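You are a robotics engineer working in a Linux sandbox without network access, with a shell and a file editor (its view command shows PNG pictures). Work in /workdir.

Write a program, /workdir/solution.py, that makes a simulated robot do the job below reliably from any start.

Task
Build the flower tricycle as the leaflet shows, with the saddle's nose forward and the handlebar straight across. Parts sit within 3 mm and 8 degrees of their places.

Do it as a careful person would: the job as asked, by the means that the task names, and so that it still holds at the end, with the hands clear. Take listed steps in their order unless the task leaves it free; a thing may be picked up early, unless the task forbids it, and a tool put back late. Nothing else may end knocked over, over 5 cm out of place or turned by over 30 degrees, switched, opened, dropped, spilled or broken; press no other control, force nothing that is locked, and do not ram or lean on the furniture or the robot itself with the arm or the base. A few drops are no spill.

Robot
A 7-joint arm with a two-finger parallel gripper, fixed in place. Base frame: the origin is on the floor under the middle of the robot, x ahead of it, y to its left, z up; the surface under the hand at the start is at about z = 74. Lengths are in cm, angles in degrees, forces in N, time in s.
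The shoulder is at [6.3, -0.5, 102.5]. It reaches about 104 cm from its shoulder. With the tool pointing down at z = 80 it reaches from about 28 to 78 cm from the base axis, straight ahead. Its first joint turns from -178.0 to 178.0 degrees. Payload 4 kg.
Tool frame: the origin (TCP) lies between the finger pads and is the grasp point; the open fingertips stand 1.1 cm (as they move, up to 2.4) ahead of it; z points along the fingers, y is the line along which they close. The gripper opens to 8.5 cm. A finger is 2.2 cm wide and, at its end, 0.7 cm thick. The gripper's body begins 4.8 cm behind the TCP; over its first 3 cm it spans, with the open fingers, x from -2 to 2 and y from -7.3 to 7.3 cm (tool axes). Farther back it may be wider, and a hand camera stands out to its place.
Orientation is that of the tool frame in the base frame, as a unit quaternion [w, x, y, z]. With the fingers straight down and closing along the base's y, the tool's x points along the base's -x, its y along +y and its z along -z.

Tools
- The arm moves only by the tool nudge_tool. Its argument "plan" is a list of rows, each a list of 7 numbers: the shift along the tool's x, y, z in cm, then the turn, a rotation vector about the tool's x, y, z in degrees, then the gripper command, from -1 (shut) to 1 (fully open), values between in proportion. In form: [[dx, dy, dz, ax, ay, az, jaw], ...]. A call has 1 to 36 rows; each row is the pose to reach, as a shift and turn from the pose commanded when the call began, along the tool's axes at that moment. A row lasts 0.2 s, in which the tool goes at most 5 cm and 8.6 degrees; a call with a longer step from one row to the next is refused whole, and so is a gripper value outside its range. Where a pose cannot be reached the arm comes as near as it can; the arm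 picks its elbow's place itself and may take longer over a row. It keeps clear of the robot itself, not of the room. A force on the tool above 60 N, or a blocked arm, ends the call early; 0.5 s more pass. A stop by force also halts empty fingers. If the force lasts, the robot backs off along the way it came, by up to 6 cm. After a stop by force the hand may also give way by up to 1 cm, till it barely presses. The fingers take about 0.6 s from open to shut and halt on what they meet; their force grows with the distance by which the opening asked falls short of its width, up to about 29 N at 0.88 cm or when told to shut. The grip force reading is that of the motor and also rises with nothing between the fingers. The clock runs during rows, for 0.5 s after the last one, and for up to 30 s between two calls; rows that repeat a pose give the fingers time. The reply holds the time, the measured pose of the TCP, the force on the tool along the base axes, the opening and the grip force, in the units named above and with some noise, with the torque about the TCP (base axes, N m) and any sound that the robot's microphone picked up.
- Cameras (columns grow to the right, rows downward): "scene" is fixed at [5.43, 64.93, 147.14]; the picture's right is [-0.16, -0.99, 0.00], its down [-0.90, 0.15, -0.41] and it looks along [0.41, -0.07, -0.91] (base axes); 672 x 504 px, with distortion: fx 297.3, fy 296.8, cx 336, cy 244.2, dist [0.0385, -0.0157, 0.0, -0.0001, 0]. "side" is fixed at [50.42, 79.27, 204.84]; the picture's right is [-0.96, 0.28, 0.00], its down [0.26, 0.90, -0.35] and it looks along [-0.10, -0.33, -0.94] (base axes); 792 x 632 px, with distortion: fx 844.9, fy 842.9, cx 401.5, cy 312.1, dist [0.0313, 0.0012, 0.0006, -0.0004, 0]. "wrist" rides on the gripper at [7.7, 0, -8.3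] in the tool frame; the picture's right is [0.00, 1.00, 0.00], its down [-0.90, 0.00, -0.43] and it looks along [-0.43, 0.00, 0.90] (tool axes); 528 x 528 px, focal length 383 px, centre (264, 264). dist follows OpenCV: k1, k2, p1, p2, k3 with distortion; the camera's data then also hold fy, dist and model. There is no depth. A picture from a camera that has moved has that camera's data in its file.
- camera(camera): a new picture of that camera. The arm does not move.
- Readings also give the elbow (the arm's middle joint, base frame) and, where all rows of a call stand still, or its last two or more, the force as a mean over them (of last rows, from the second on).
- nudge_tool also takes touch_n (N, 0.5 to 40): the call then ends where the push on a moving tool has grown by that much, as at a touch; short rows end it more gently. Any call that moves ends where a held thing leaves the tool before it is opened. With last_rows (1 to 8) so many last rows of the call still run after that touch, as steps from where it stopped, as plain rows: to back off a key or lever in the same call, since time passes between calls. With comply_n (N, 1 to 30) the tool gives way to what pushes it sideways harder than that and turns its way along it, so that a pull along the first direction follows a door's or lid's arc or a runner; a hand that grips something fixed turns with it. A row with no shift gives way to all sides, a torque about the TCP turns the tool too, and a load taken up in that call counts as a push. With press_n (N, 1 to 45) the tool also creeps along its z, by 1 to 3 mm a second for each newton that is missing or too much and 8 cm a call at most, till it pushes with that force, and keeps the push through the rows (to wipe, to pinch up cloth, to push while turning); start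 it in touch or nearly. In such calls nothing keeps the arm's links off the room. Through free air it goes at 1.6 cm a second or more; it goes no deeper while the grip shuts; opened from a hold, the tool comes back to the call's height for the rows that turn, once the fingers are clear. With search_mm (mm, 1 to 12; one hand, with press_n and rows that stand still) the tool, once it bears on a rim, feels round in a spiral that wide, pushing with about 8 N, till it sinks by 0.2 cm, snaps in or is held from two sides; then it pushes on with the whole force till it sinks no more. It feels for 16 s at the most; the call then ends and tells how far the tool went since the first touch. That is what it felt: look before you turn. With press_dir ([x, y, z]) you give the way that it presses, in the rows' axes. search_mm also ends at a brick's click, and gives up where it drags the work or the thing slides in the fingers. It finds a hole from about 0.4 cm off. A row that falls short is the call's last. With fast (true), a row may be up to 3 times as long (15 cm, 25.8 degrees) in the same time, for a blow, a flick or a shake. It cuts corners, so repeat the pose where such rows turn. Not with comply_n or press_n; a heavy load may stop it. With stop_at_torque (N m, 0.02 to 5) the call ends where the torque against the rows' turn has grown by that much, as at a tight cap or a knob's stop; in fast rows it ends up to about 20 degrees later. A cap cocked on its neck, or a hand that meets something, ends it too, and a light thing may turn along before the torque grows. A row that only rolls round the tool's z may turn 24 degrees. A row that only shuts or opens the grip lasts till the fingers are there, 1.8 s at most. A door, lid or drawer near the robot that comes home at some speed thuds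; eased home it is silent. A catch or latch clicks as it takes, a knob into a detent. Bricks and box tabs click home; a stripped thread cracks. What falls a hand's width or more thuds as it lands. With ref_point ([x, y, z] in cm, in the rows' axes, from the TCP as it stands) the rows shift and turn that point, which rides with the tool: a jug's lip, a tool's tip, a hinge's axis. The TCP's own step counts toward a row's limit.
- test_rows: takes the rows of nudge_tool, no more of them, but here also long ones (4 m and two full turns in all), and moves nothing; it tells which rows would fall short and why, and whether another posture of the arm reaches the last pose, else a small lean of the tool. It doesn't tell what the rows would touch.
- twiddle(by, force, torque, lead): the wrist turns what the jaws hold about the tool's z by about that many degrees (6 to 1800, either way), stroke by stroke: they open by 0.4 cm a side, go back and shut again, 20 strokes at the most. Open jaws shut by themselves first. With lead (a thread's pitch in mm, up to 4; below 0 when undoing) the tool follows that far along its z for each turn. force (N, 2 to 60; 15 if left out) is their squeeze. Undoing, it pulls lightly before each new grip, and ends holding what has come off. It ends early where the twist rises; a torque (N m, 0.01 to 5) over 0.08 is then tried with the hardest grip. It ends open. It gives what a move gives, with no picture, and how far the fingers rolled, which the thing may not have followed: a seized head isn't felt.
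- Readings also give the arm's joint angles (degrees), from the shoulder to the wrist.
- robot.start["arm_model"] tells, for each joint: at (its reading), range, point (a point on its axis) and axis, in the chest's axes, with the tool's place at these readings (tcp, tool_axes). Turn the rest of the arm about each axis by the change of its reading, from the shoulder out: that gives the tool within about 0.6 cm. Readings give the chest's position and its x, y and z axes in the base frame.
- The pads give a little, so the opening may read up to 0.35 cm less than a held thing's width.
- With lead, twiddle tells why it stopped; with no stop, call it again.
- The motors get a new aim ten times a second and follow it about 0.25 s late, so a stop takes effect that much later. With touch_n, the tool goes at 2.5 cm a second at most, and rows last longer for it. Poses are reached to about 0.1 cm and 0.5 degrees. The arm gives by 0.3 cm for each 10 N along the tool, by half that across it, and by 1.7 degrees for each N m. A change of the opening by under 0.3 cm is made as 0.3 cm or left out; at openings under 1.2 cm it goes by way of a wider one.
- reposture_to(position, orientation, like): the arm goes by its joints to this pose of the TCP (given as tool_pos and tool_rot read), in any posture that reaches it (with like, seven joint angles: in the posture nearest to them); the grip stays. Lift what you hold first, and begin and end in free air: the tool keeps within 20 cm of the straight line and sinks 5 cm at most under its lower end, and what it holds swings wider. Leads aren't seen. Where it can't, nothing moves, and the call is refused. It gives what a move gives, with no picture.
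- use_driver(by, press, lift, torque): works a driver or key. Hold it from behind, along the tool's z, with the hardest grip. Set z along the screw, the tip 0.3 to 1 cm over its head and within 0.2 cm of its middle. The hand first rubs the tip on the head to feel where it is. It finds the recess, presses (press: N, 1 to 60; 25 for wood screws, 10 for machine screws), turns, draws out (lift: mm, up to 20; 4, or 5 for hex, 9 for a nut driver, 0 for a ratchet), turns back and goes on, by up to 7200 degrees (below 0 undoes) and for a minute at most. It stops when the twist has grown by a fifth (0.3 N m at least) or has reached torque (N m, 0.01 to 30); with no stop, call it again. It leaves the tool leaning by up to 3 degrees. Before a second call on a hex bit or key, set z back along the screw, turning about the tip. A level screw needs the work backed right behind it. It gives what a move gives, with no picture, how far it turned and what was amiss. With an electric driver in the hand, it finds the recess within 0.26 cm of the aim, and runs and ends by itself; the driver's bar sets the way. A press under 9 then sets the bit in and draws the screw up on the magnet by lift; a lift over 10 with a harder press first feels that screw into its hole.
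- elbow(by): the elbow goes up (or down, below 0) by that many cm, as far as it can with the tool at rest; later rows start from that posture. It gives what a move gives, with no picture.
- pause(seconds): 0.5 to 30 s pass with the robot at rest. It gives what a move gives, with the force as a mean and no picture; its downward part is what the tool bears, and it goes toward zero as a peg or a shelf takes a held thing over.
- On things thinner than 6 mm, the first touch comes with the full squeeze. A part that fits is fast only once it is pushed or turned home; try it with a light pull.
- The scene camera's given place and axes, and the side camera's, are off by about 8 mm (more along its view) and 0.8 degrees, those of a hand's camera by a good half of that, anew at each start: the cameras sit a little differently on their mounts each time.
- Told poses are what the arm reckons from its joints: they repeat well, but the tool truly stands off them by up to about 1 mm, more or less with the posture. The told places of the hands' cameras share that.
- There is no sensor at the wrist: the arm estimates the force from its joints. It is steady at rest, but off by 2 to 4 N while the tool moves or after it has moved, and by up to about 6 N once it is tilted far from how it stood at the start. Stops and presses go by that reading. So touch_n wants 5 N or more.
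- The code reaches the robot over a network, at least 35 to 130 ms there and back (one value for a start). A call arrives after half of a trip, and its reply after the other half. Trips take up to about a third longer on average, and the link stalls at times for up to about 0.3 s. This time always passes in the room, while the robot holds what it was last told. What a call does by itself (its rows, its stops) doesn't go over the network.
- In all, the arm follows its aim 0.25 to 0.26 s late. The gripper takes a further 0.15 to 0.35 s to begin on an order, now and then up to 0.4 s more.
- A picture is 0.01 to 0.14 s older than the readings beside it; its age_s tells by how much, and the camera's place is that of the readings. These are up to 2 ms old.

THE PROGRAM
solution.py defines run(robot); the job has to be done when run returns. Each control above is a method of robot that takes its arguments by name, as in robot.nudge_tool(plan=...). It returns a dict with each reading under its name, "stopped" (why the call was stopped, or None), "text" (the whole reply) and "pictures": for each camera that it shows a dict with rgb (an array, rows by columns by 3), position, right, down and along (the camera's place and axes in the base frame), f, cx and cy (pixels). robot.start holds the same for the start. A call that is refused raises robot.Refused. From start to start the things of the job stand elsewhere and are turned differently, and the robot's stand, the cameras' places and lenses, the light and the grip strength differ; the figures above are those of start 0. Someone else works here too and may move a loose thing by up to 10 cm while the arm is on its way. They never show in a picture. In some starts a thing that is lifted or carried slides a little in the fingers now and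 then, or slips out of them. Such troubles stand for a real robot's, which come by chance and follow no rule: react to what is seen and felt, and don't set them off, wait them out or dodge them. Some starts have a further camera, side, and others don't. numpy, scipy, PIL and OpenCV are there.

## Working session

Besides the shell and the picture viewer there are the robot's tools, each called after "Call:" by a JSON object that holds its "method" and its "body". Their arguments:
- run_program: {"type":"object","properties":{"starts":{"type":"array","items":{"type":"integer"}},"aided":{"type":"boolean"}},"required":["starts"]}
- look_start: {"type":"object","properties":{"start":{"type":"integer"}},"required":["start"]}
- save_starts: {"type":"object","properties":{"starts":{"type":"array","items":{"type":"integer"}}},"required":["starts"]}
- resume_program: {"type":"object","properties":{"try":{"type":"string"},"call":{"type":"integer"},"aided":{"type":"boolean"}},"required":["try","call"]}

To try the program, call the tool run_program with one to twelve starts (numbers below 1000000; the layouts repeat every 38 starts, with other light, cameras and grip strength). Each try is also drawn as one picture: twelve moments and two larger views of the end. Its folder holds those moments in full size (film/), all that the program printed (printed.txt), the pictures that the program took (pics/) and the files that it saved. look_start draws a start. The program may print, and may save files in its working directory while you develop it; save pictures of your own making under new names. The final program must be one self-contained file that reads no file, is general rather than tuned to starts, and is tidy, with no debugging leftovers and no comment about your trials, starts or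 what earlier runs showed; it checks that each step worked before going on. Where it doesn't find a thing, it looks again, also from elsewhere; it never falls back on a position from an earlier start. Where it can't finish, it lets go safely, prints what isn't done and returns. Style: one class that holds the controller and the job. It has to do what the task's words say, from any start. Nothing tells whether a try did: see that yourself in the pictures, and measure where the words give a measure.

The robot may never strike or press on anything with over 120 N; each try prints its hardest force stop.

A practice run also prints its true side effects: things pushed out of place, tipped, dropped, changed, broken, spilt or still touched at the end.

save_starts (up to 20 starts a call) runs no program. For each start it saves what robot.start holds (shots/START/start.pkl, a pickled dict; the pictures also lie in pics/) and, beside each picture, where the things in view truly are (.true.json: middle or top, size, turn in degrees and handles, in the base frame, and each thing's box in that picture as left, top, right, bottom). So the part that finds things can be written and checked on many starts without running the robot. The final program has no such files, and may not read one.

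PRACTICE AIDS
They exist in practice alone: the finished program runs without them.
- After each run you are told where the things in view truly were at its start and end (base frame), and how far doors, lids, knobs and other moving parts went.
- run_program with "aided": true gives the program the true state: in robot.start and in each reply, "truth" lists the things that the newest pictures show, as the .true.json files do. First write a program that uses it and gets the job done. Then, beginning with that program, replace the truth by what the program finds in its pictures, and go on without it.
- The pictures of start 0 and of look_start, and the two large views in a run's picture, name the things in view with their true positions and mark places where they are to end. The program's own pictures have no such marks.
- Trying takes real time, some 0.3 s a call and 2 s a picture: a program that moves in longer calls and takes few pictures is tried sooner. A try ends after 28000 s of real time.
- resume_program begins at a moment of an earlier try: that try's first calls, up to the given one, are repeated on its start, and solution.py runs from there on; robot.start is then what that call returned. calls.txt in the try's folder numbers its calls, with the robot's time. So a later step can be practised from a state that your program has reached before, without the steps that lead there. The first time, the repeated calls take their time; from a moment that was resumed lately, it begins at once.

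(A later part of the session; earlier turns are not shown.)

```bash
cd /workdir; cat dev/vision.py
```

```text
# ---------------------------------------------------------------- what the pictures show

RAGGED = 0.1  # how far the petals stand off a rose's smooth shape


def tones_of(rgb):
    """Each pixel as the logarithms of red over green, blue over green, and green."""
    red, green, blue = np.log(cv2.GaussianBlur(rgb.astype(np.float32), (0, 0), 0.6) + 10).transpose(2, 0, 1)
    return np.dstack([red - green, blue - green, green])


def table_tones(rgb):
    """The tones of the pixels that have the table's pale green."""
    tones = tones_of(rgb)[::4, ::4].reshape(-1, 3)
    greenness = -(tones[:, 0] + tones[:, 1]) / 2
    return tones[(greenness > 0.04) & (greenness < 0.13) & (np.abs(tones[:, 0] - tones[:, 1]) < 0.17) & (tones[:, 2] > 4.4)]


def colour_maps(rgb, table_tone):
    """For each colour, how well each pixel fits it, from 0 to 255 (no other colour fits better)."""
    tones = tones_of(rgb) - np.float32(table_tone)
    misfit = {}
    for name, mean, (a, b, c, d, e, f) in PALETTE:
        whitened = cv2.transform(tones - np.float32(mean), np.float32([[a, b, c], [0, d, e], [0, 0, f]]))
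        value = cv2.transform(whitened * whitened, np.full((1, 3), 0.5)) - math.log(a * d * f)
        misfit[name] = np.minimum(misfit.get(name, value), value)
    least = np.minimum.reduce([*misfit.values(), np.full(rgb.shape[:2], ODD_COLOUR, np.float32)])
    maps = {name: (255 * np.exp((least - value) / 2.5)).astype(np.uint8) for name, value in misfit.items()}
    grey = cv2.GaussianBlur(tones[..., 2], (0, 0), 1.0)
    busy = cv2.blur((grey < cv2.dilate(grey, np.ones((5, 5))) - 0.12).astype(np.float32), (41, 41))
    light = cv2.blur(np.float32(maps['white'] > 100), (41, 41))
    maps['print'] = np.uint8((busy > 0.12) & (light > 0.3) & (cv2.blur(maps['table'], (5, 5)) < 200)) * 255
    return maps


def camera_pose(picture):
    left, _, right = np.linalg.svd(np.column_stack([picture['right'], picture['down'], picture['along']]))
    return pose(picture['position'], left @ right)


def view_of(picture, table_tone):
    """A picture of the hand's camera, made ready for measuring."""
    rgb = picture['rgb']
    return SimpleNamespace(rgb=rgb, soft=cv2.GaussianBlur(rgb.astype(np.float32), (0, 0), 0.7), focal=picture['f'],
                           centre=np.array([picture['cx'], picture['cy']]) - 0.5, colours=colour_maps(rgb, table_tone),
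                           camera=camera_pose(picture), blockers=[], free=np.ones(rgb.shape[:2], np.uint8))


def pixels_of(view, points):
    seen = apply(inverse(view.camera), points)
    return seen[..., :2] / np.maximum(seen[..., 2:], 1e-3) * view.focal + view.centre


def ray_of(view, pixel):
    return view.camera[:3, :3] @ unit([*((pixel - view.centre) / view.focal), 1])


def cover(view, things):
    """Where the view is free of these (shape, pose) pairs."""
    free = np.ones(view.rgb.shape[:2], np.uint8)
    for body, T in things:
        for piece in body.pieces:
            points = apply(T, piece.quads[:, :4].reshape(-1, 3))
            points = points[(points - view.camera[:3, 3]) @ view.camera[:3, 2] > 1.5]
            if len(points):
                cv2.fillConvexPoly(free, cv2.convexHull(pixels_of(view, points).round().astype(np.int32)), 0)
    return free


def unblocked(view, points, others, margin):
    clear = np.ones(len(points), bool)
    for body, T in [*view.blockers, *others]:
        back = inverse(T)
        clear[clear] = ~hidden(body, apply(back, points[clear]), apply(back, view.camera[:3, 3]), -margin)
    return clear


def skin_seen(body, T, view):
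    """The points of the skin that face the camera unhidden, the area in pixels that each covers, and its colour."""
    skin, eye = body.skin, apply(inverse(T), view.camera[:3, 3])
    to_eye = eye - skin.points
    far = np.linalg.norm(to_eye, axis=1)
    areas = (to_eye * skin.normals).sum(1) / far ** 3 * skin.area * view.focal ** 2
    shown = areas > 0
    shown[shown] = ~hidden(body, skin.points[shown], eye)
    return apply(T, skin.points[shown]), areas[shown], skin.colours[shown]


def colour_fits(view, points, colours):
    """How well the picture has these colours at the points [..., point, 3], and which of them are in view."""
    pixels = pixels_of(view, points)
    shown = inside(view, pixels, 0)
    columns, rows = np.moveaxis(np.where(shown[..., None], pixels + 0.5, 0).astype(int), -1, 0)
    fits = np.zeros(shown.shape)
    for colour in set(colours):
        own = colours == colour
        fits[..., own] = view.colours[colour][rows[..., own], columns[..., own]] / 255
    return fits, shown & (view.free[rows, columns] > 0)


def likeness(body, T, view, others=()):
    """The share of the shape that the view shows, and the share of that which has the right colours."""
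    points, areas, colours = skin_seen(body, T, view)
    fits, shown = colour_fits(view, points, colours)
    shown[shown] = unblocked(view, points[shown], others, -0.05)
    return (areas @ shown) / max(areas.sum(), 1e-6), (areas @ (shown * fits)) / max(areas @ shown, 1e-6)


def evidence(body, T, views, shifts):
    """For each shift of the pose, the pixels that speak for the shape less those that speak against it."""
    total = np.zeros(len(shifts))
    for view in views:
        points, areas, colours = skin_seen(body, T, view)
        fits, shown = colour_fits(view, points + shifts[:, None], colours)
        total += (shown * (fits - 0.4)) @ areas
    return total


def turned(body, T, vector):
    """The pose turned about the shape's middle."""
    middle = apply(T, body.middle)
    return pose(middle, vector) @ shifted(T, -middle)


def lattice(count, first=X, second=Y):
    steps = range(-count, count + 1)
    return np.array([a * first + b * second for a in steps for b in steps])


def climb(body, T, views, step, swing, plane=(X, Y)):
    """Slides and turns a pose in a plane to where the colours fit best: (evidence, pose)."""
    grid = lattice(2, *plane)
    for _ in range(3):
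        turns = [turned(body, T, np.cross(*plane) * by) for by in (0, -swing, swing)]
        scores = np.array([evidence(body, A, views, grid * step) for A in turns])
        k, shift = np.unravel_index(scores.argmax(), scores.shape)
        T, step, swing = shifted(turns[k], grid[shift] * step), step / 2, swing / 2
    return scores.max(), T


def patches_of(view, colours, free, scale):
    """The pixels of each patch of these colours; scale is in pixels to the cm."""
    mask = np.uint8(np.maximum.reduce([view.colours[c] for c in colours]) > 200) * free
    mask = cv2.morphologyEx(mask, cv2.MORPH_OPEN, np.ones((3, 3)))
    mask = cv2.morphologyEx(mask, cv2.MORPH_CLOSE, np.ones((int(scale / 8) * 2 + 3,) * 2))
    count, labels = cv2.connectedComponents(mask)
    return [np.argwhere(labels == k)[:, ::-1] for k in range(1, count)]


def middles_of(pixels, count):
    """The middles of so many equal shares of a patch, cut across its length."""
    length = np.linalg.eigh(np.cov(pixels.T))[1][:, -1]
    return [share.mean(0) for share in np.array_split(pixels[(pixels @ length).argsort()], count)]


def on_level(view, pixel, height):
    """Where the pixel's ray comes down to this height."""
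    ray, eye = ray_of(view, pixel), view.camera[:3, 3]
    return eye + ray * (height - eye[2]) / min(ray[2], -0.05)


def match(body, floors, view, pixel, views, wide=2):
    """The poses that fit best for a shape whose key colours show at this pixel, with their rests."""
    step = body.radius / 9
    grid = lattice(wide) * step
    found = []
    for rest in body.rests:
        tried = []
        for floor in floors:
            for yaw in rest.yaws:
                T = pose(Z * floor, Z * yaw) @ rest.pose
                T = shifted(T, on_level(view, pixel, T[2, 3]) - T[:3, 3])
                points, areas, colours = skin_seen(body, T, view)
                weights = areas * (np.isin(colours, body.keys) + 1e-3)
                key = weights @ points / weights.sum()
                T = shifted(T, on_level(view, pixel, key[2]) - key)
                scores = evidence(body, T, views, grid)
                tried.append((scores.max(), shifted(T, grid[scores.argmax()]), rest))
        found += sorted(tried, key=lambda f: -f[0])[:2]
    found = sorted(found, key=lambda f: -f[0])[:6]
    found = sorted([(*climb(body, T, views, step / 2, 8), rest) for _, T, rest in found], key=lambda f: -f[0])
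    return [(T, rest) for score, T, rest in found[:4] if score > max(0.7 * found[0][0], 0)]


def match_tumbled(body, floor, pixel, views):
    """The poses that fit best for a part that may lie any way and at any height; the pixel is of the last view."""
    key = body.skin.points[np.isin(body.skin.colours, body.keys)].mean(0)
    places = np.array([on_level(views[-1], pixel, floor + height) for height in np.arange(0.5, 15, 0.4)])
    scores = sum(evidence(body, pose(-R @ key, R), views, places) for R in (np.eye(3), turn(90 * X), turn(90 * Y)))
    if scores.max() < 0:
        return []
    grid, tried = np.mgrid[-1:2, -1:2, -1:2].reshape(3, -1).T * body.radius / 6, []
    for k, spin in itertools.product(range(90), [0] if body.round else range(0, 360 // len(body.alike), 30)):
        R = turn(Z * 137.5 * k) @ turn(Y * math.degrees(math.acos(1 - (k + 0.5) / 45))) @ turn(Z * spin)
        T = pose(places[scores.argmax()] - R @ key, R)
        nearby = evidence(body, T, views, grid)
        tried.append((nearby.max(), shifted(T, grid[nearby.argmax()])))
    found = sorted(tried, key=lambda f: -f[0])[:8]
    for plane in ((X, Y), (Y, Z), (Z, X)):
        found = [climb(body, T, views, body.radius / 16, 8, plane) for _, T in found]
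    return [T for _, T in sorted(found, key=lambda f: -f[0])[:5]]


def edge_offsets(view, pixels, normals, colours, outer, reach):
    """How far along each normal the picture has the edge, and how clear it is there.

    The normals point away from the shape; at its outline (outer) the shape's colour has to end at the edge."""
    steps = np.arange(-reach - 2.5, reach + 2.51, 0.5)
    lines = pixels[:, None] + steps[:, None] * normals[:, None]
    along = normals[:, None, ::-1] * [1, -1]
    profile = sum(sample(view.soft, lines + k * along) for k in (-1, 0, 1)) / 3
    slope = np.linalg.norm(profile[:, 6:-4] - profile[:, 4:-6], axis=2)
    own = np.ones(lines.shape[:2])
    for colour in set(colours) & set(view.colours):
        own[colours == colour] = sample(view.colours[colour], lines[colours == colour]) / 255
    within, without = (own[:, :-10] + own[:, 2:-8]) / 2, (own[:, 10:] + own[:, 8:-2]) / 2
    plausible = np.where(outer[:, None], (0.15 + within) * (1.3 - without), 0.6 * (0.15 + np.maximum(within, without)))
    steps = steps[5:-5]
    merit = np.sqrt(slope) * plausible * np.exp(-0.5 * (steps / (0.8 * reach)) ** 2)
    merit = np.where((slope[:, 1:-1] >= slope[:, 2:]) & (slope[:, 1:-1] > slope[:, :-2]), merit[:, 1:-1], 0)
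    k, line = merit.argmax(1) + 1, np.arange(len(merit))
    before, peak, after = slope[line, k - 1], slope[line, k], slope[line, k + 1]
    offsets = steps[k] + 0.25 * np.clip((before - after) / np.minimum(before - 2 * peak + after, -1e-6), -2, 2)
    return offsets, np.clip((peak - 3) / 9, 0, 1) * np.clip(2 * plausible[line, k], 0, 1) * (merit.max(1) > 0)


def edge_rows(body, T, view, reach, others):
    """For points on the shape's edges: their places, how a small move shifts them, their offsets, clearness and scatter."""
    eye = view.camera[:3, 3]
    size = body.radius * view.focal / np.linalg.norm(apply(T, body.middle) - eye)
    edge, outer, points, outward = outline_of(body, apply(inverse(T), eye), np.clip(size / 25, 1.5, 4) / view.focal)
    points, outward = apply(T, points), outward @ T[:3, :3].T
    pixels, depths = pixels_of(view, points), (points - eye) @ view.camera[:3, 2]
    shown = inside(view, pixels, reach + 3) & (depths > 3)
    shown[shown] = unblocked(view, points[shown], others, 0.06)
    if not shown.any():
        return np.zeros((0, 3)), np.zeros((0, 6)), np.zeros(0), np.zeros(0), np.zeros(0)
    edge, outer, points, outward, pixels, depths = (a[shown] for a in (edge, outer, points, outward, pixels, depths))
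    across = outward @ view.camera[:3, :2]
    offsets, weights = edge_offsets(view, pixels, unit(across), body.edge_colours[edge], outer, reach)
    pull = outward * (view.focal / depths / np.linalg.norm(across, axis=1))[:, None]
    rows = np.hstack([pull, np.radians(np.cross(points - apply(T, body.middle), pull))])
    return points, rows, offsets, weights, np.where(body.edge_colours[edge] == 'rose', np.maximum(1, RAGGED * view.focal / depths), 1)


def difference(body, A, B):
    """The shift of the shape's middle and the turn that lead from pose B to pose A."""
    return np.concatenate([apply(A, body.middle) - apply(B, body.middle), turn_of(A[:3, :3] @ B[:3, :3].T)])


def fit(body, guess, views, spread, reaches, others=(), focus=None, expected=None):
    """Moves a pose till the shape's edges lie on those of the views.

    spread tells how far the pose may be from the expected one (three shifts, three turns, or their covariance).
    Edges near the point focus count most. Gives the pose, its covariance, and how many edge points were found
    (support) as a share of those in view (agreement)."""
    prior = np.linalg.inv(np.diag(np.square(spread)) if np.ndim(spread) == 1 else spread)
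    expected, T = guess if expected is None else expected, guess
    for reach in reaches:
        found = [edge_rows(body, T, view, reach, others) for view in views]
        points, rows, offsets, clear, scatter = map(np.concatenate, zip(*found))
        rows, offsets = rows / scatter[:, None], offsets / scatter
        base = clear / 4 if focus is None else clear / 4 / (1 + (np.linalg.norm(points - focus, axis=1) / 5) ** 2)
        stray, move = difference(body, T, expected), np.zeros(6)
        for width in (1, 0.5, 0.3, 0.2, 0.2):
            weights = base / (1 + ((offsets - rows @ move) / max(0.6, reach * width)) ** 2) ** 2
            information = rows.T @ (rows * weights[:, None]) + prior
            move = np.linalg.solve(information, rows.T @ (weights * offsets) - prior @ stray)
        T = shifted(turned(body, T, move[3:]), move[:3])
    support = clear @ np.exp(-0.5 * (offsets - rows @ move) ** 2)
    return SimpleNamespace(pose=T, covariance=np.linalg.inv(information), support=support,
                           agreement=support / max(len(clear), 1))


def best_agreeing(body, fits, view, others=()):
    """The first of the fits that suits the newest view about as well as the last one, made on that view alone."""
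    alone = [fit(body, f.pose, [view], (1e-3,) * 6, (2,), others).agreement for f in fits]
    return next(f for f, agreement in zip(fits, alone) if agreement >= 0.85 * alone[-1])


def find_strips(view, opening):
    """Where the camera sees the fingers' light strips: [(place in its own frame, place in the tool frame)]."""
    strips, tip, bare = strip_shape(opening), fingertip(opening), altered(view, blockers=[])
    marks = [(y, z, dy, 0) for y, dy in ((0.19, -1), (0.7, 1)) for z in (1.5, 2.0, 2.5, 3.0, 3.5)]
    marks += [(y, 3.76, 0, 1) for y in (0.3, 0.45, 0.6)]
    pairs = np.array([(1.1, side * (opening / 2 + y + out * dy), tip - z - out * dz)
                      for side in (-1, 1) for y, z, dy, dz in marks for out in (-0.09, 0.09)])
    shifts = np.mgrid[-1.3:1.3:0.08, -1:1:0.07, -1.6:1.6:0.1].reshape(3, -1).T
    light = sample(np.log(view.soft.mean(2) + 10), pixels_of(view, pairs + shifts[:, None]))
    contrast = np.clip(light[:, ::2] - light[:, 1::2], -0.3, 0.3).mean(1) - light[:, ::2].std(1)
    seen = max([fit(strips, pose(shifts[k]), [bare], (1, 1, 1, 0.5, 0.5, 0.7), (4, 3, 2, 2)) for k in contrast.argsort()[-4:]],
               key=lambda f: f.agreement)
    places = [strips.middle + side * 2.5 * Y for side in (-1, 1)]
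    return [(apply(inverse(view.camera) @ seen.pose, p), p) for p in places if seen.agreement > 0.6]
```

```bash
cd /workdir; cat dev/plan.py dev/kin.py dev/wrap.py
```

```text
# ---------------------------------------------------------------- grasps

STAND = [(16, z) for z in range(72, 93, 2)] + [(12, 94), (9, 97)]  # radii and heights of the robot's own stand
SPARE = 1.1  # how much wider than the part the jaws stand as they go round it


def levelled(body, T):
    """For a round part, the same pose spun about its axis so that its y is level."""
    if not body.round or abs(T[2, 2]) > 0.99:
        return T
    return pose(T[:3, 3], axes_from(T[:3, 2], Z))


@functools.cache
def hand_corners(width):
    corners = corners_of(hand_boxes(width, min(width + SPARE, 8.5)))
    corners = corners[ConvexHull(corners).vertices]
    return np.column_stack([corners, np.ones(len(corners))])


def height_of(tools, width):
    """The height of the hand's lowest point, for tool poses [..., 4, 4]."""
    return (tools[..., 2, :] @ hand_corners(width).T).min(-1)


def tilt_cost(tools, width, table):
    """The cost of the hand's tilt, more where the camera gets low; endless where the hand would touch the table."""
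    tilt = np.degrees(np.arccos(np.clip(-tools[..., 2, 2], -1, 1)))
    cost = (tilt / 45) ** 2 + (np.maximum(0, -tools[..., 2, 0] - 0.55) / 0.2) ** 2
    return np.where((height_of(tools, width) > table + 0.1) & (tilt < 96), cost, np.inf)


def blindness(grasp, length):
    """The cost of a grasp in which the camera looks down the part's axis, so that its head hides the peg."""
    return 6 * np.clip((48 - angle(apply(grasp, CAMERA_PLACE) + length * Z, Z)) / 25, 0, 1)


def pinches_of(body, T):
    """Grips on the outermost points of a part that lies at T, or of its head; they serve only to move it aside."""
    grips = []
    for points, way in itertools.product((body.corners, body.corners[body.corners[:, 2] > 0.72]), range(0, 180, 10)):
        closing = heading(way) @ T[:3, :3]
        along = points @ closing
        ends = np.array([points[np.abs(along - end) < 0.03].mean(0) for end in (along.min(), along.max())])
        skew = angle(ends[1] - ends[0], closing)
        if skew < 25 and np.ptp(along) < 7.5:
            grips.append(SimpleNamespace(middle=ends.mean(0), closing=closing, width=round(np.ptp(along), 1),
                                         patch=ends - ends.mean(0), cost=7 + skew / 5, floors=()))
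    return grips


def grasps_of(body, T, table, pinches):
    """The ways to take a part that lies at T: [(cost, tool pose in the part's frame, width)], cheapest first."""
    found = []
    down = -T[2, :3]
    for grip in body.grips + (pinches_of(body, T) if pinches else []):
        if abs(grip.closing @ down) > 0.6:
            continue
        steepest = unit(down - grip.closing * (grip.closing @ down))
        tip = fingertip(grip.width)
        for closing, swing in itertools.product((grip.closing, -grip.closing), np.arange(-75, 76, 7.5)):
            along = turn(closing * swing) @ steepest
            axes = np.column_stack([np.cross(closing, along), closing, along])
            offsets = np.array([(x, 0, depth - tip) for x in np.arange(-3, 4) * 0.28 for depth in (0.35, 0.7, 1.1)])
            tools = np.tile(pose(rotation=axes), (len(offsets), 1, 1))
            tools[:, :3, 3] = grip.middle + offsets @ axes.T
            for level, height in [(T, table), *grip.floors]:
                lacking = np.maximum(height + 0.22 - height_of(level @ tools, grip.width), 0)
                offsets[:, 2] -= lacking / max(-level[2, :3] @ along, 0.1)
                tools[:, :3, 3] = grip.middle + offsets @ axes.T
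            patch = grip.patch @ axes - offsets[:, None]
            inset = np.minimum(1.1 - np.abs(patch[..., 0]), tip - patch[..., 2])
            covered = np.clip(inset / 0.4 + 0.2, 0, 1).mean(1)
            costs = grip.cost + 6 * (1 - covered) + 0.6 * np.abs(offsets[:, 0]) + tilt_cost(T @ tools, grip.width, table)
            found += [(costs[k], tools[k], grip.width) for k in np.unique(offsets.round(2), True, axis=0)[1]
                      if covered[k] > 0.3 and np.isfinite(costs[k])]
    return sorted(found, key=lambda f: f[0])


def swept(boxes, by):
    """Boxes that hold these ones all along a shift."""
    return boxes + np.array([np.minimum(by, 0), np.maximum(by, 0)])


def room_for(boxes, T, cloud):
    """The distance from each of the hand's boxes to the cloud, as far as it is under 2.5 cm."""
    local = T[:3, :3].T @ cloud.T - (T[:3, 3] @ T[:3, :3])[:, None]
    distances = []
    for group in (boxes[:FINGER_BOXES], boxes[FINGER_BOXES:]):
        near = ((local > group[:, 0].min(0)[:, None] - 2.5) & (local < group[:, 1].max(0)[:, None] + 2.5)).all(0)
        points = local[:, near]
        outside = np.maximum(np.maximum(group[:, 0, :, None] - points, points - group[:, 1, :, None]), 0)
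        distances.append(np.sqrt((outside ** 2).sum(1).min(1, initial=2.5 ** 2)))
    return np.concatenate(distances)


def crowding(cloud, placings, slack=0.0):
    """The cost of how close the hand comes to the cloud in these (boxes, pose) pairs; the fingers may come closest."""
    cost = 0.0
    for boxes, T in placings:
        distances = room_for(boxes, T, cloud) + slack
        fingers, body = distances[:FINGER_BOXES].min() - 0.12, distances[FINGER_BOXES:].min() - 0.5
        if min(fingers, body) < 0:
            return np.inf
        cost = max(cost, 5 * max(0, 1 - min(fingers, body) / 0.6) ** 2 + 1 - body / 2)
    return cost


def add_up(cost, more_costs, limit):
    """The sum of the costs, worked out only as long as it stays under the limit."""
    while cost < limit and (more := next(more_costs, None)) is not None:
        cost += more
    return cost


def key_of(numbers):
    return (numbers * 20).round().astype(int).tobytes()


def nearest_alike(body, T, near):
    """Of the poses in which a part looks as at T, the one turned least from near."""
    best = min((T @ same for same in body.alike), key=lambda A: gap(A, near)[1])
    return pose(best[:3, 3], axes_from(best[:3, 2], near[:3, 0])) if body.round else best


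# ---------------------------------------------------------------- the arm

MAST, MAST_HEAD = np.array([-7.0, 17.0]), np.array([-5.0, 17.0, 150.0])  # the pole on the robot's own stand


def mast_room(shoulder, elbows, wrist):
    """How much room the arm's links have beside the mast and its head, for each elbow."""
    shares = np.linspace(0, 1, 6)[:, None, None]
    links = np.concatenate([shoulder + shares * (elbows - shoulder), wrist + shares * (elbows - wrist)])
    return np.minimum(np.linalg.norm(links[..., :2] - MAST, axis=-1) - 10, np.linalg.norm(links - MAST_HEAD, axis=-1) - 15).min(0)


def euler_zyz(M):
    """Both sets of angles (a, b, c) with M = Rz(a) Ry(b) Rz(c)."""
    one = np.degrees(np.stack([np.arctan2(M[..., 1, 2], M[..., 0, 2]), np.arccos(np.clip(M[..., 2, 2], -1, 1)),
                               np.arctan2(M[..., 2, 1], -M[..., 2, 0])], -1))
    return one, (one * [1, -1, 1] + [360, 180, 360]) % 360 - 180


def arm_of(start):
    """Shoulder, link lengths and joint ranges, from the model that the robot gives."""
    model = start['arm_model']
    points = np.array(model['point']) @ np.array(start['chest axes']) + start['chest position']
    tcp = np.array(model['tcp']) @ np.array(start['chest axes']) + start['chest position']
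    shoulder = np.array([*points[0, :2], points[1, 2]])
    return SimpleNamespace(shoulder=shoulder, upper=np.linalg.norm(points[3] - points[1]),
                           fore=np.linalg.norm(points[5] - points[3]), hand=np.linalg.norm(tcp - points[5]),
                           limits=np.array(model['range']))


def postures(arm, T, swivels):
    """Joint angles [swivel, wrist branch, joint], elbows and wrist for a tool pose; None out of reach."""
    wrist = T[:3, 3] - arm.hand * T[:3, 2]
    reach = np.linalg.norm(wrist - arm.shoulder)
    if not 20 < reach < arm.upper + arm.fore - 0.3:
        return None
    line = (wrist - arm.shoulder) / reach
    along = (arm.upper ** 2 - arm.fore ** 2 + reach ** 2) / (2 * reach)
    up = unit(Z - line * line[2])
    swing = np.radians(swivels)[:, None]
    out = up * np.cos(swing) + np.cross(line, up) * np.sin(swing)
    elbows = arm.shoulder + along * line + math.sqrt(arm.upper ** 2 - along ** 2) * out
    upper, fore = (elbows - arm.shoulder) / arm.upper, (wrist - elbows) / arm.fore
    hinge = unit(np.cross(upper, fore))
    first, second = euler_zyz(np.stack([np.cross(hinge, upper), hinge, upper], -1))
    shoulder = np.where(np.abs(first[:, 2:]) < 110, first, second) * [1, 1, -1]
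    bend = np.degrees(np.arccos((upper * fore).sum(1, keepdims=True)))
    rest = np.stack([np.cross(hinge, fore), hinge, fore], 1) @ T[:3, :3] * [-1, -1, 1]
    joints = np.stack([np.hstack([shoulder, bend, w * [-1, 1, -1]]) for w in euler_zyz(rest)], 1)
    return joints, elbows, wrist


def best_posture(arm, path):
    """The easiest posture in which the arm can follow the poses: (cost, joint angles at each pose), or None."""
    swivels = np.arange(-60.0, 61, 10)
    found = [postures(arm, T, swivels) for T in path]
    if any(f is None for f in found):
        return None
    q = np.array([f[0] for f in found])
    room = np.minimum(q - arm.limits[:, 0], arm.limits[:, 1] - q).min(0)
    cost = (np.abs(swivels)[:, None] / 30) ** 2 + (np.maximum(0, 1 - room / [25, 20, 25, 20, 35, 15, 25]) ** 2).sum(-1) * 5
    cost += np.maximum(0, 1 - np.abs(q[..., 5]).min(0) / 25) ** 2 * 4 + (np.abs(q[..., 4]).max(0) / 120) ** 2
    cost += np.maximum(0, 1 - q[..., 3].min(0) / 35) ** 2 * 6 + (q[..., 5].min(0) < 0) * 9
    if len(path) > 1:
        leap = np.abs(np.diff(q, axis=0))[..., 3:].max((0, 3))
        cost += np.where(leap > 70, np.inf, (leap / 50) ** 2)
    beside = np.min([mast_room(arm.shoulder, f[1], f[2]) for f in found], 0)
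    cost += np.where(beside < 0, np.inf, np.maximum(0, 1 - beside / 4) ** 2 * 3)[:, None]
    cost[room.min(-1) < 4] = np.inf
    cost[np.array([f[1][:, 2] for f in found]).min(0) < arm.shoulder[2] + 3] = np.inf
    k = np.unravel_index(cost.argmin(), cost.shape)
    return (cost[k], q[:, k[0], k[1]]) if np.isfinite(cost[k]) else None


def tool_at(arm, joints):
    """The tool's pose and the elbow's place for these joint angles."""
    q = np.asarray(joints, float)
    upper = turn(Z * q[0]) @ turn(Y * q[1]) @ turn(-Z * q[2])
    fore = upper @ turn(Y * q[3])
    hand = fore @ turn(-Z * q[4]) @ turn(Y * q[5]) @ turn(-Z * q[6])
    elbow = arm.shoulder + arm.upper * upper[:, 2]
    return pose(elbow + arm.fore * fore[:, 2] + arm.hand * hand[:, 2], hand * [-1, -1, 1]), elbow


def tool_of(reading):
    w, x, y, z = reading['tool_rot']
    return pose(reading['tool_pos'], Rotation.from_quat([x, y, z, w]).as_matrix())


def fingertip(opening):
    """How far the fingertips stand ahead of the TCP; the fingers swing on links."""
    return math.sqrt(5.75 ** 2 - (opening / 2 - 0.55) ** 2) - 3.3


CAMERA_PLACE = (7.7, 0, -8.3)
FINGER_BOXES = 10


@functools.lru_cache(256)
def hand_boxes(narrow, wide):
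    """Boxes [low, high] in the tool frame that hold the hand while it opens from narrow to wide; fingers first."""
    tip, root = fingertip(narrow), fingertip(wide)
    inner, outer = narrow / 2, wide / 2
    finger = [[(-1.1, inner, root - 3.75), (1.1, outer + 0.7, tip)],
              [(-0.9, inner + 0.7, root - 3.75), (0.9, outer + 1.35, tip - 0.6)],
              [(-1.5, inner, root - 4.4), (1.5, outer + 1.8, tip - 3.7)],
              [(-2.0, max(inner - 1.5, 0), root - 5.8), (2.0, outer + 3.3, tip - 4.3)],
              [(-2.0, max(inner - 3.0, 0), -9.6), (2.0, min(outer + 6.2, 7.4), tip - 5.7)]]
    mirrored = [[(a[0], -b[1], a[2]), (b[0], -a[1], b[2])] for a, b in finger]
    body = [[(-2, -3, -8), (2, 3, -4.7)], [(-4.2, -4.2, -26), (4.2, 4.2, -7.8)], [(-7, -7, -36), (7, 7, -26)],
            [(-6, -2.2, -12), (-3, 2.2, -7.8)], [(3, -1.8, -12.5), (10, 1.8, -7.5)], [(3, -4.9, -17), (8.8, 4.9, -13.8)]]
    return np.array(finger + mirrored + body)


def corners_of(boxes):
    picks = np.array([[(k >> axis) & 1 for axis in range(3)] for k in range(8)])
    return np.where(picks, boxes[:, 1:], boxes[:, :1]).reshape(-1, 3)


# ---------------------------------------------------------------- DEV WRAPPER
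import pickle, time, traceback, base64
RESUME = None
DROPS = 0.45
NAMES = {'tricycle frame':'frame','coiled paper wheel':'wheel','red linchpin':'pin','orange paper rose':'rose','black saddle':'saddle','gold handlebar':'handlebar','blue-headed axle':'axle','woven flower holder':'holder','axle rest':'rest','wheel stand':'rack','leaflet':'leaflet','pin block':'block'}
LOG = open('log.txt', 'w'); STATES = []
PLAIN = ('t','tool_pos','tool_rot','wrist_force','mean force','ft_torque','width','grasp_force','joint angles','elbow',"joints allow a turn about the tool's z of",'chest position','chest axes')
class Spy:
    def __init__(s, robot): s.r, s.start, s.Refused, s.n, s.t, s.truth, s.last, s.aim = robot, robot.start, robot.Refused, 0, 0, [], robot.start, None
    def __getattr__(s, name):
        def call(**k):
            try: r = getattr(s.r, name)(**k)
            except s.Refused as e: log('REFUSED', name, str(e)[:200]); raise
            s.n += 1; s.t = r.get('t', s.t)
            if name == 'camera': s.truth = r.get('truth', [])
            else:
                s.last = r
                o = {a: np.round(b, 1).tolist() for a, b in k.items() if a not in ('plan', 'position', 'orientation', 'like')}
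                e = '' if s.aim is None or name != 'nudge_tool' else 'e' + str(np.round(r['tool_pos'] - s.aim[:3, 3], 2).tolist()).replace(' ', '')
                log('', name[:3], len(k.get('plan', [])), o or '', str(np.round(r['tool_pos'], 2).tolist()).replace(' ', ''), e, 'F' + str(r['wrist_force']).replace(' ', ''), 'w', r['width'], r['grasp_force'], np.round(r['joint angles']).astype(int) if name[:3] == 'rep' else '', *[l.replace('the force on the tool changed by as much as was asked', 'TOUCH').split('; the commanded')[0] for l in r['text'].split('\n') if l.split(':')[0] not in PLAIN])
            return r
        return call
SPY = None
def log(*a):
    LOG.write(f'{SPY.n} {SPY.t:.0f} ' + ' '.join(map(str, a)) + '\n'); LOG.flush()
def f2(a): return str(np.round(a, 2).tolist()).replace(' ', '')
def err(thing, T=None):
    T = thing.pose if T is None else T; c = apply(T, thing.body.middle); L = [t for t in SPY.truth if NAMES.get(t['name']) == thing.kind]
    if not L: return ''
    t = min(L, key=lambda t: np.linalg.norm(c - t['centre'])); return f"err {f2(c - t['centre'])} tilt {angle(T[:3, 2], Z):.0f}/{t['tilt']}"
def tilt_of(T): return round(angle(T[:3, 2], -Z) * (1 if T[2, 0] >= -0.01 else -1))
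class Dev(TricycleBuilder):
    def state(s):
        return dict(n=SPY.n, things=[{k: v for k, v in vars(t).items() if k != 'body'} for t in s.things], held=next((i for i, t in enumerate(s.things) if t is s.held), None),
                    slots=[next((i for i, t in enumerate(s.things) if t is sl.part), None) for sl in s.slots], truth=SPY.truth,
                    **{k: v for k, v in vars(s).items() if k not in ('robot', 'kit', 'steps', 'slots', 'parking', 'things', 'held', 'stand')})
    def snapshot(s):
        p, w = super().snapshot(); st = s.state(); st['picture'] = {k: v for k, v in p.items() if k != 'rgb'}; st['png'] = cv2.imencode('.png', p['rgb'])[1]
        with open('states.pk', 'ab') as f: pickle.dump(st, f)
        log('PICTURE'); return p, w
    def move(s, *stops, **k):
        SPY.aim = stops[-1]; return super().move(*stops, **k)
    def locate(s, thing, views, *a):
        old = thing.pose; super().locate(thing, views, *a); log('locate', thing.kind, len(views), 'moved', f2(difference(thing.body, thing.pose, old)), err(thing))
    def locate_mounted(s, slot, views):
        r = super().locate_mounted(slot, views); p = slot.part; seat = s.nearest_seat(slot, p.pose)
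        log('MOUNTED', slot.name, len(views), r, f2(np.r_[s.frame.pose[:3, :3].T @ (p.pose - seat)[:3, 3], gap(p.pose, seat)[1]]), err(p)); return r
    def measure_grip(s, views):
        p = s.held; old = p.grip; super().measure_grip(views); log('grip', p.kind, f2(difference(p.body, p.grip, old)), err(p, views[-1].tool @ p.grip))
    def examine(s, part):
        t = time.process_time(); super().examine(part); log('EXAMINED', part.kind, 'LOST' if part.lost else f2(part.pose[:3, 3]) + ' ' + err(part), 'settled', s.settled(part.body, part.pose) is not None, 'cpu %.0f' % (time.process_time() - t))
    def shove(s, part):
        log('SHOVE', part.kind); super().shove(part)
    def come_to(s, stops):
        if DROPS and s.held and not getattr(s.held, 'dropped', 0):
            s.held.dropped = 1; rnd = np.random.default_rng(int(1000 * abs(SPY.start['tool_pos'][0])) + SPY.n)
            if rnd.random() < DROPS:
                q = best_posture(s.arm, stops)[1][0]; q = s.joints + min(1, rnd.uniform(0.1, 1.15)) * (q - s.joints)
                s.travel(s.raised(tool_at(s.arm, q)[0])); old = s.opening; log('DROP', s.held.kind, f2(s.tool[:3, 3]))
                s.set_jaws(old + 2.5); s.set_jaws(old); s.check_held()
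        super().come_to(stops)
    def advance(s, *a):
        with open('marks.pk', 'ab') as f: pickle.dump(s.state(), f)
        return super().advance(*a)
    def choose(s, slot):
        t = time.process_time(); p = super().choose(slot)
        if p is None: log('PLAN NONE'); return p
        log('PLAN', slot.name, 'to', p.target.slot.name if p.target.slot else 'table', 'cost %.1f' % p.cost, 'w', p.width, tilt_of(p.lying @ p.grasp), tilt_of(p.goal @ p.grasp), 'cpu %.0f' % (time.process_time() - t)); return p
    def survey(s):
        if RESUME:
            st = pickle.loads(base64.b64decode(RESUME)); SPY.n = st['n']
            for k, v in st.items():
                if k not in ('n', 'things', 'held', 'slots', 'truth'): setattr(s, k, v)
            s.things = [SimpleNamespace(body=s.kit[t['kind']], **{'doubtful': t['lost'], **t}) for t in st['things']]
            s.held = None if st['held'] is None else s.things[st['held']]
            for sl, i in zip(s.slots, st['slots']): sl.part = None if i is None else s.things[i]
            return
        super().survey(); log('SURVEY table %.2f' % s.table, f2(s.correction[:3, 3]), *[f'{t.kind}:' + ('LOST' if t.lost else str(np.round(apply(t.pose, t.body.middle), 1)) + '%.0f' % angle(t.pose[:3, 2], Z)) for t in s.things])
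_print = print
def print(*a): log('PRINT', *a); _print(SPY.n, *a)
def run(robot):
    global SPY
    SPY = Spy(robot); np.set_printoptions(suppress=True, linewidth=200)
    if RESUME: SPY.start = pickle.loads(base64.b64decode(START))
    try: Dev(SPY).build()
    except Exception: log(traceback.format_exc()); _print(traceback.format_exc()[-500:])
    log('END cpu %.0f' % time.process_time())
```

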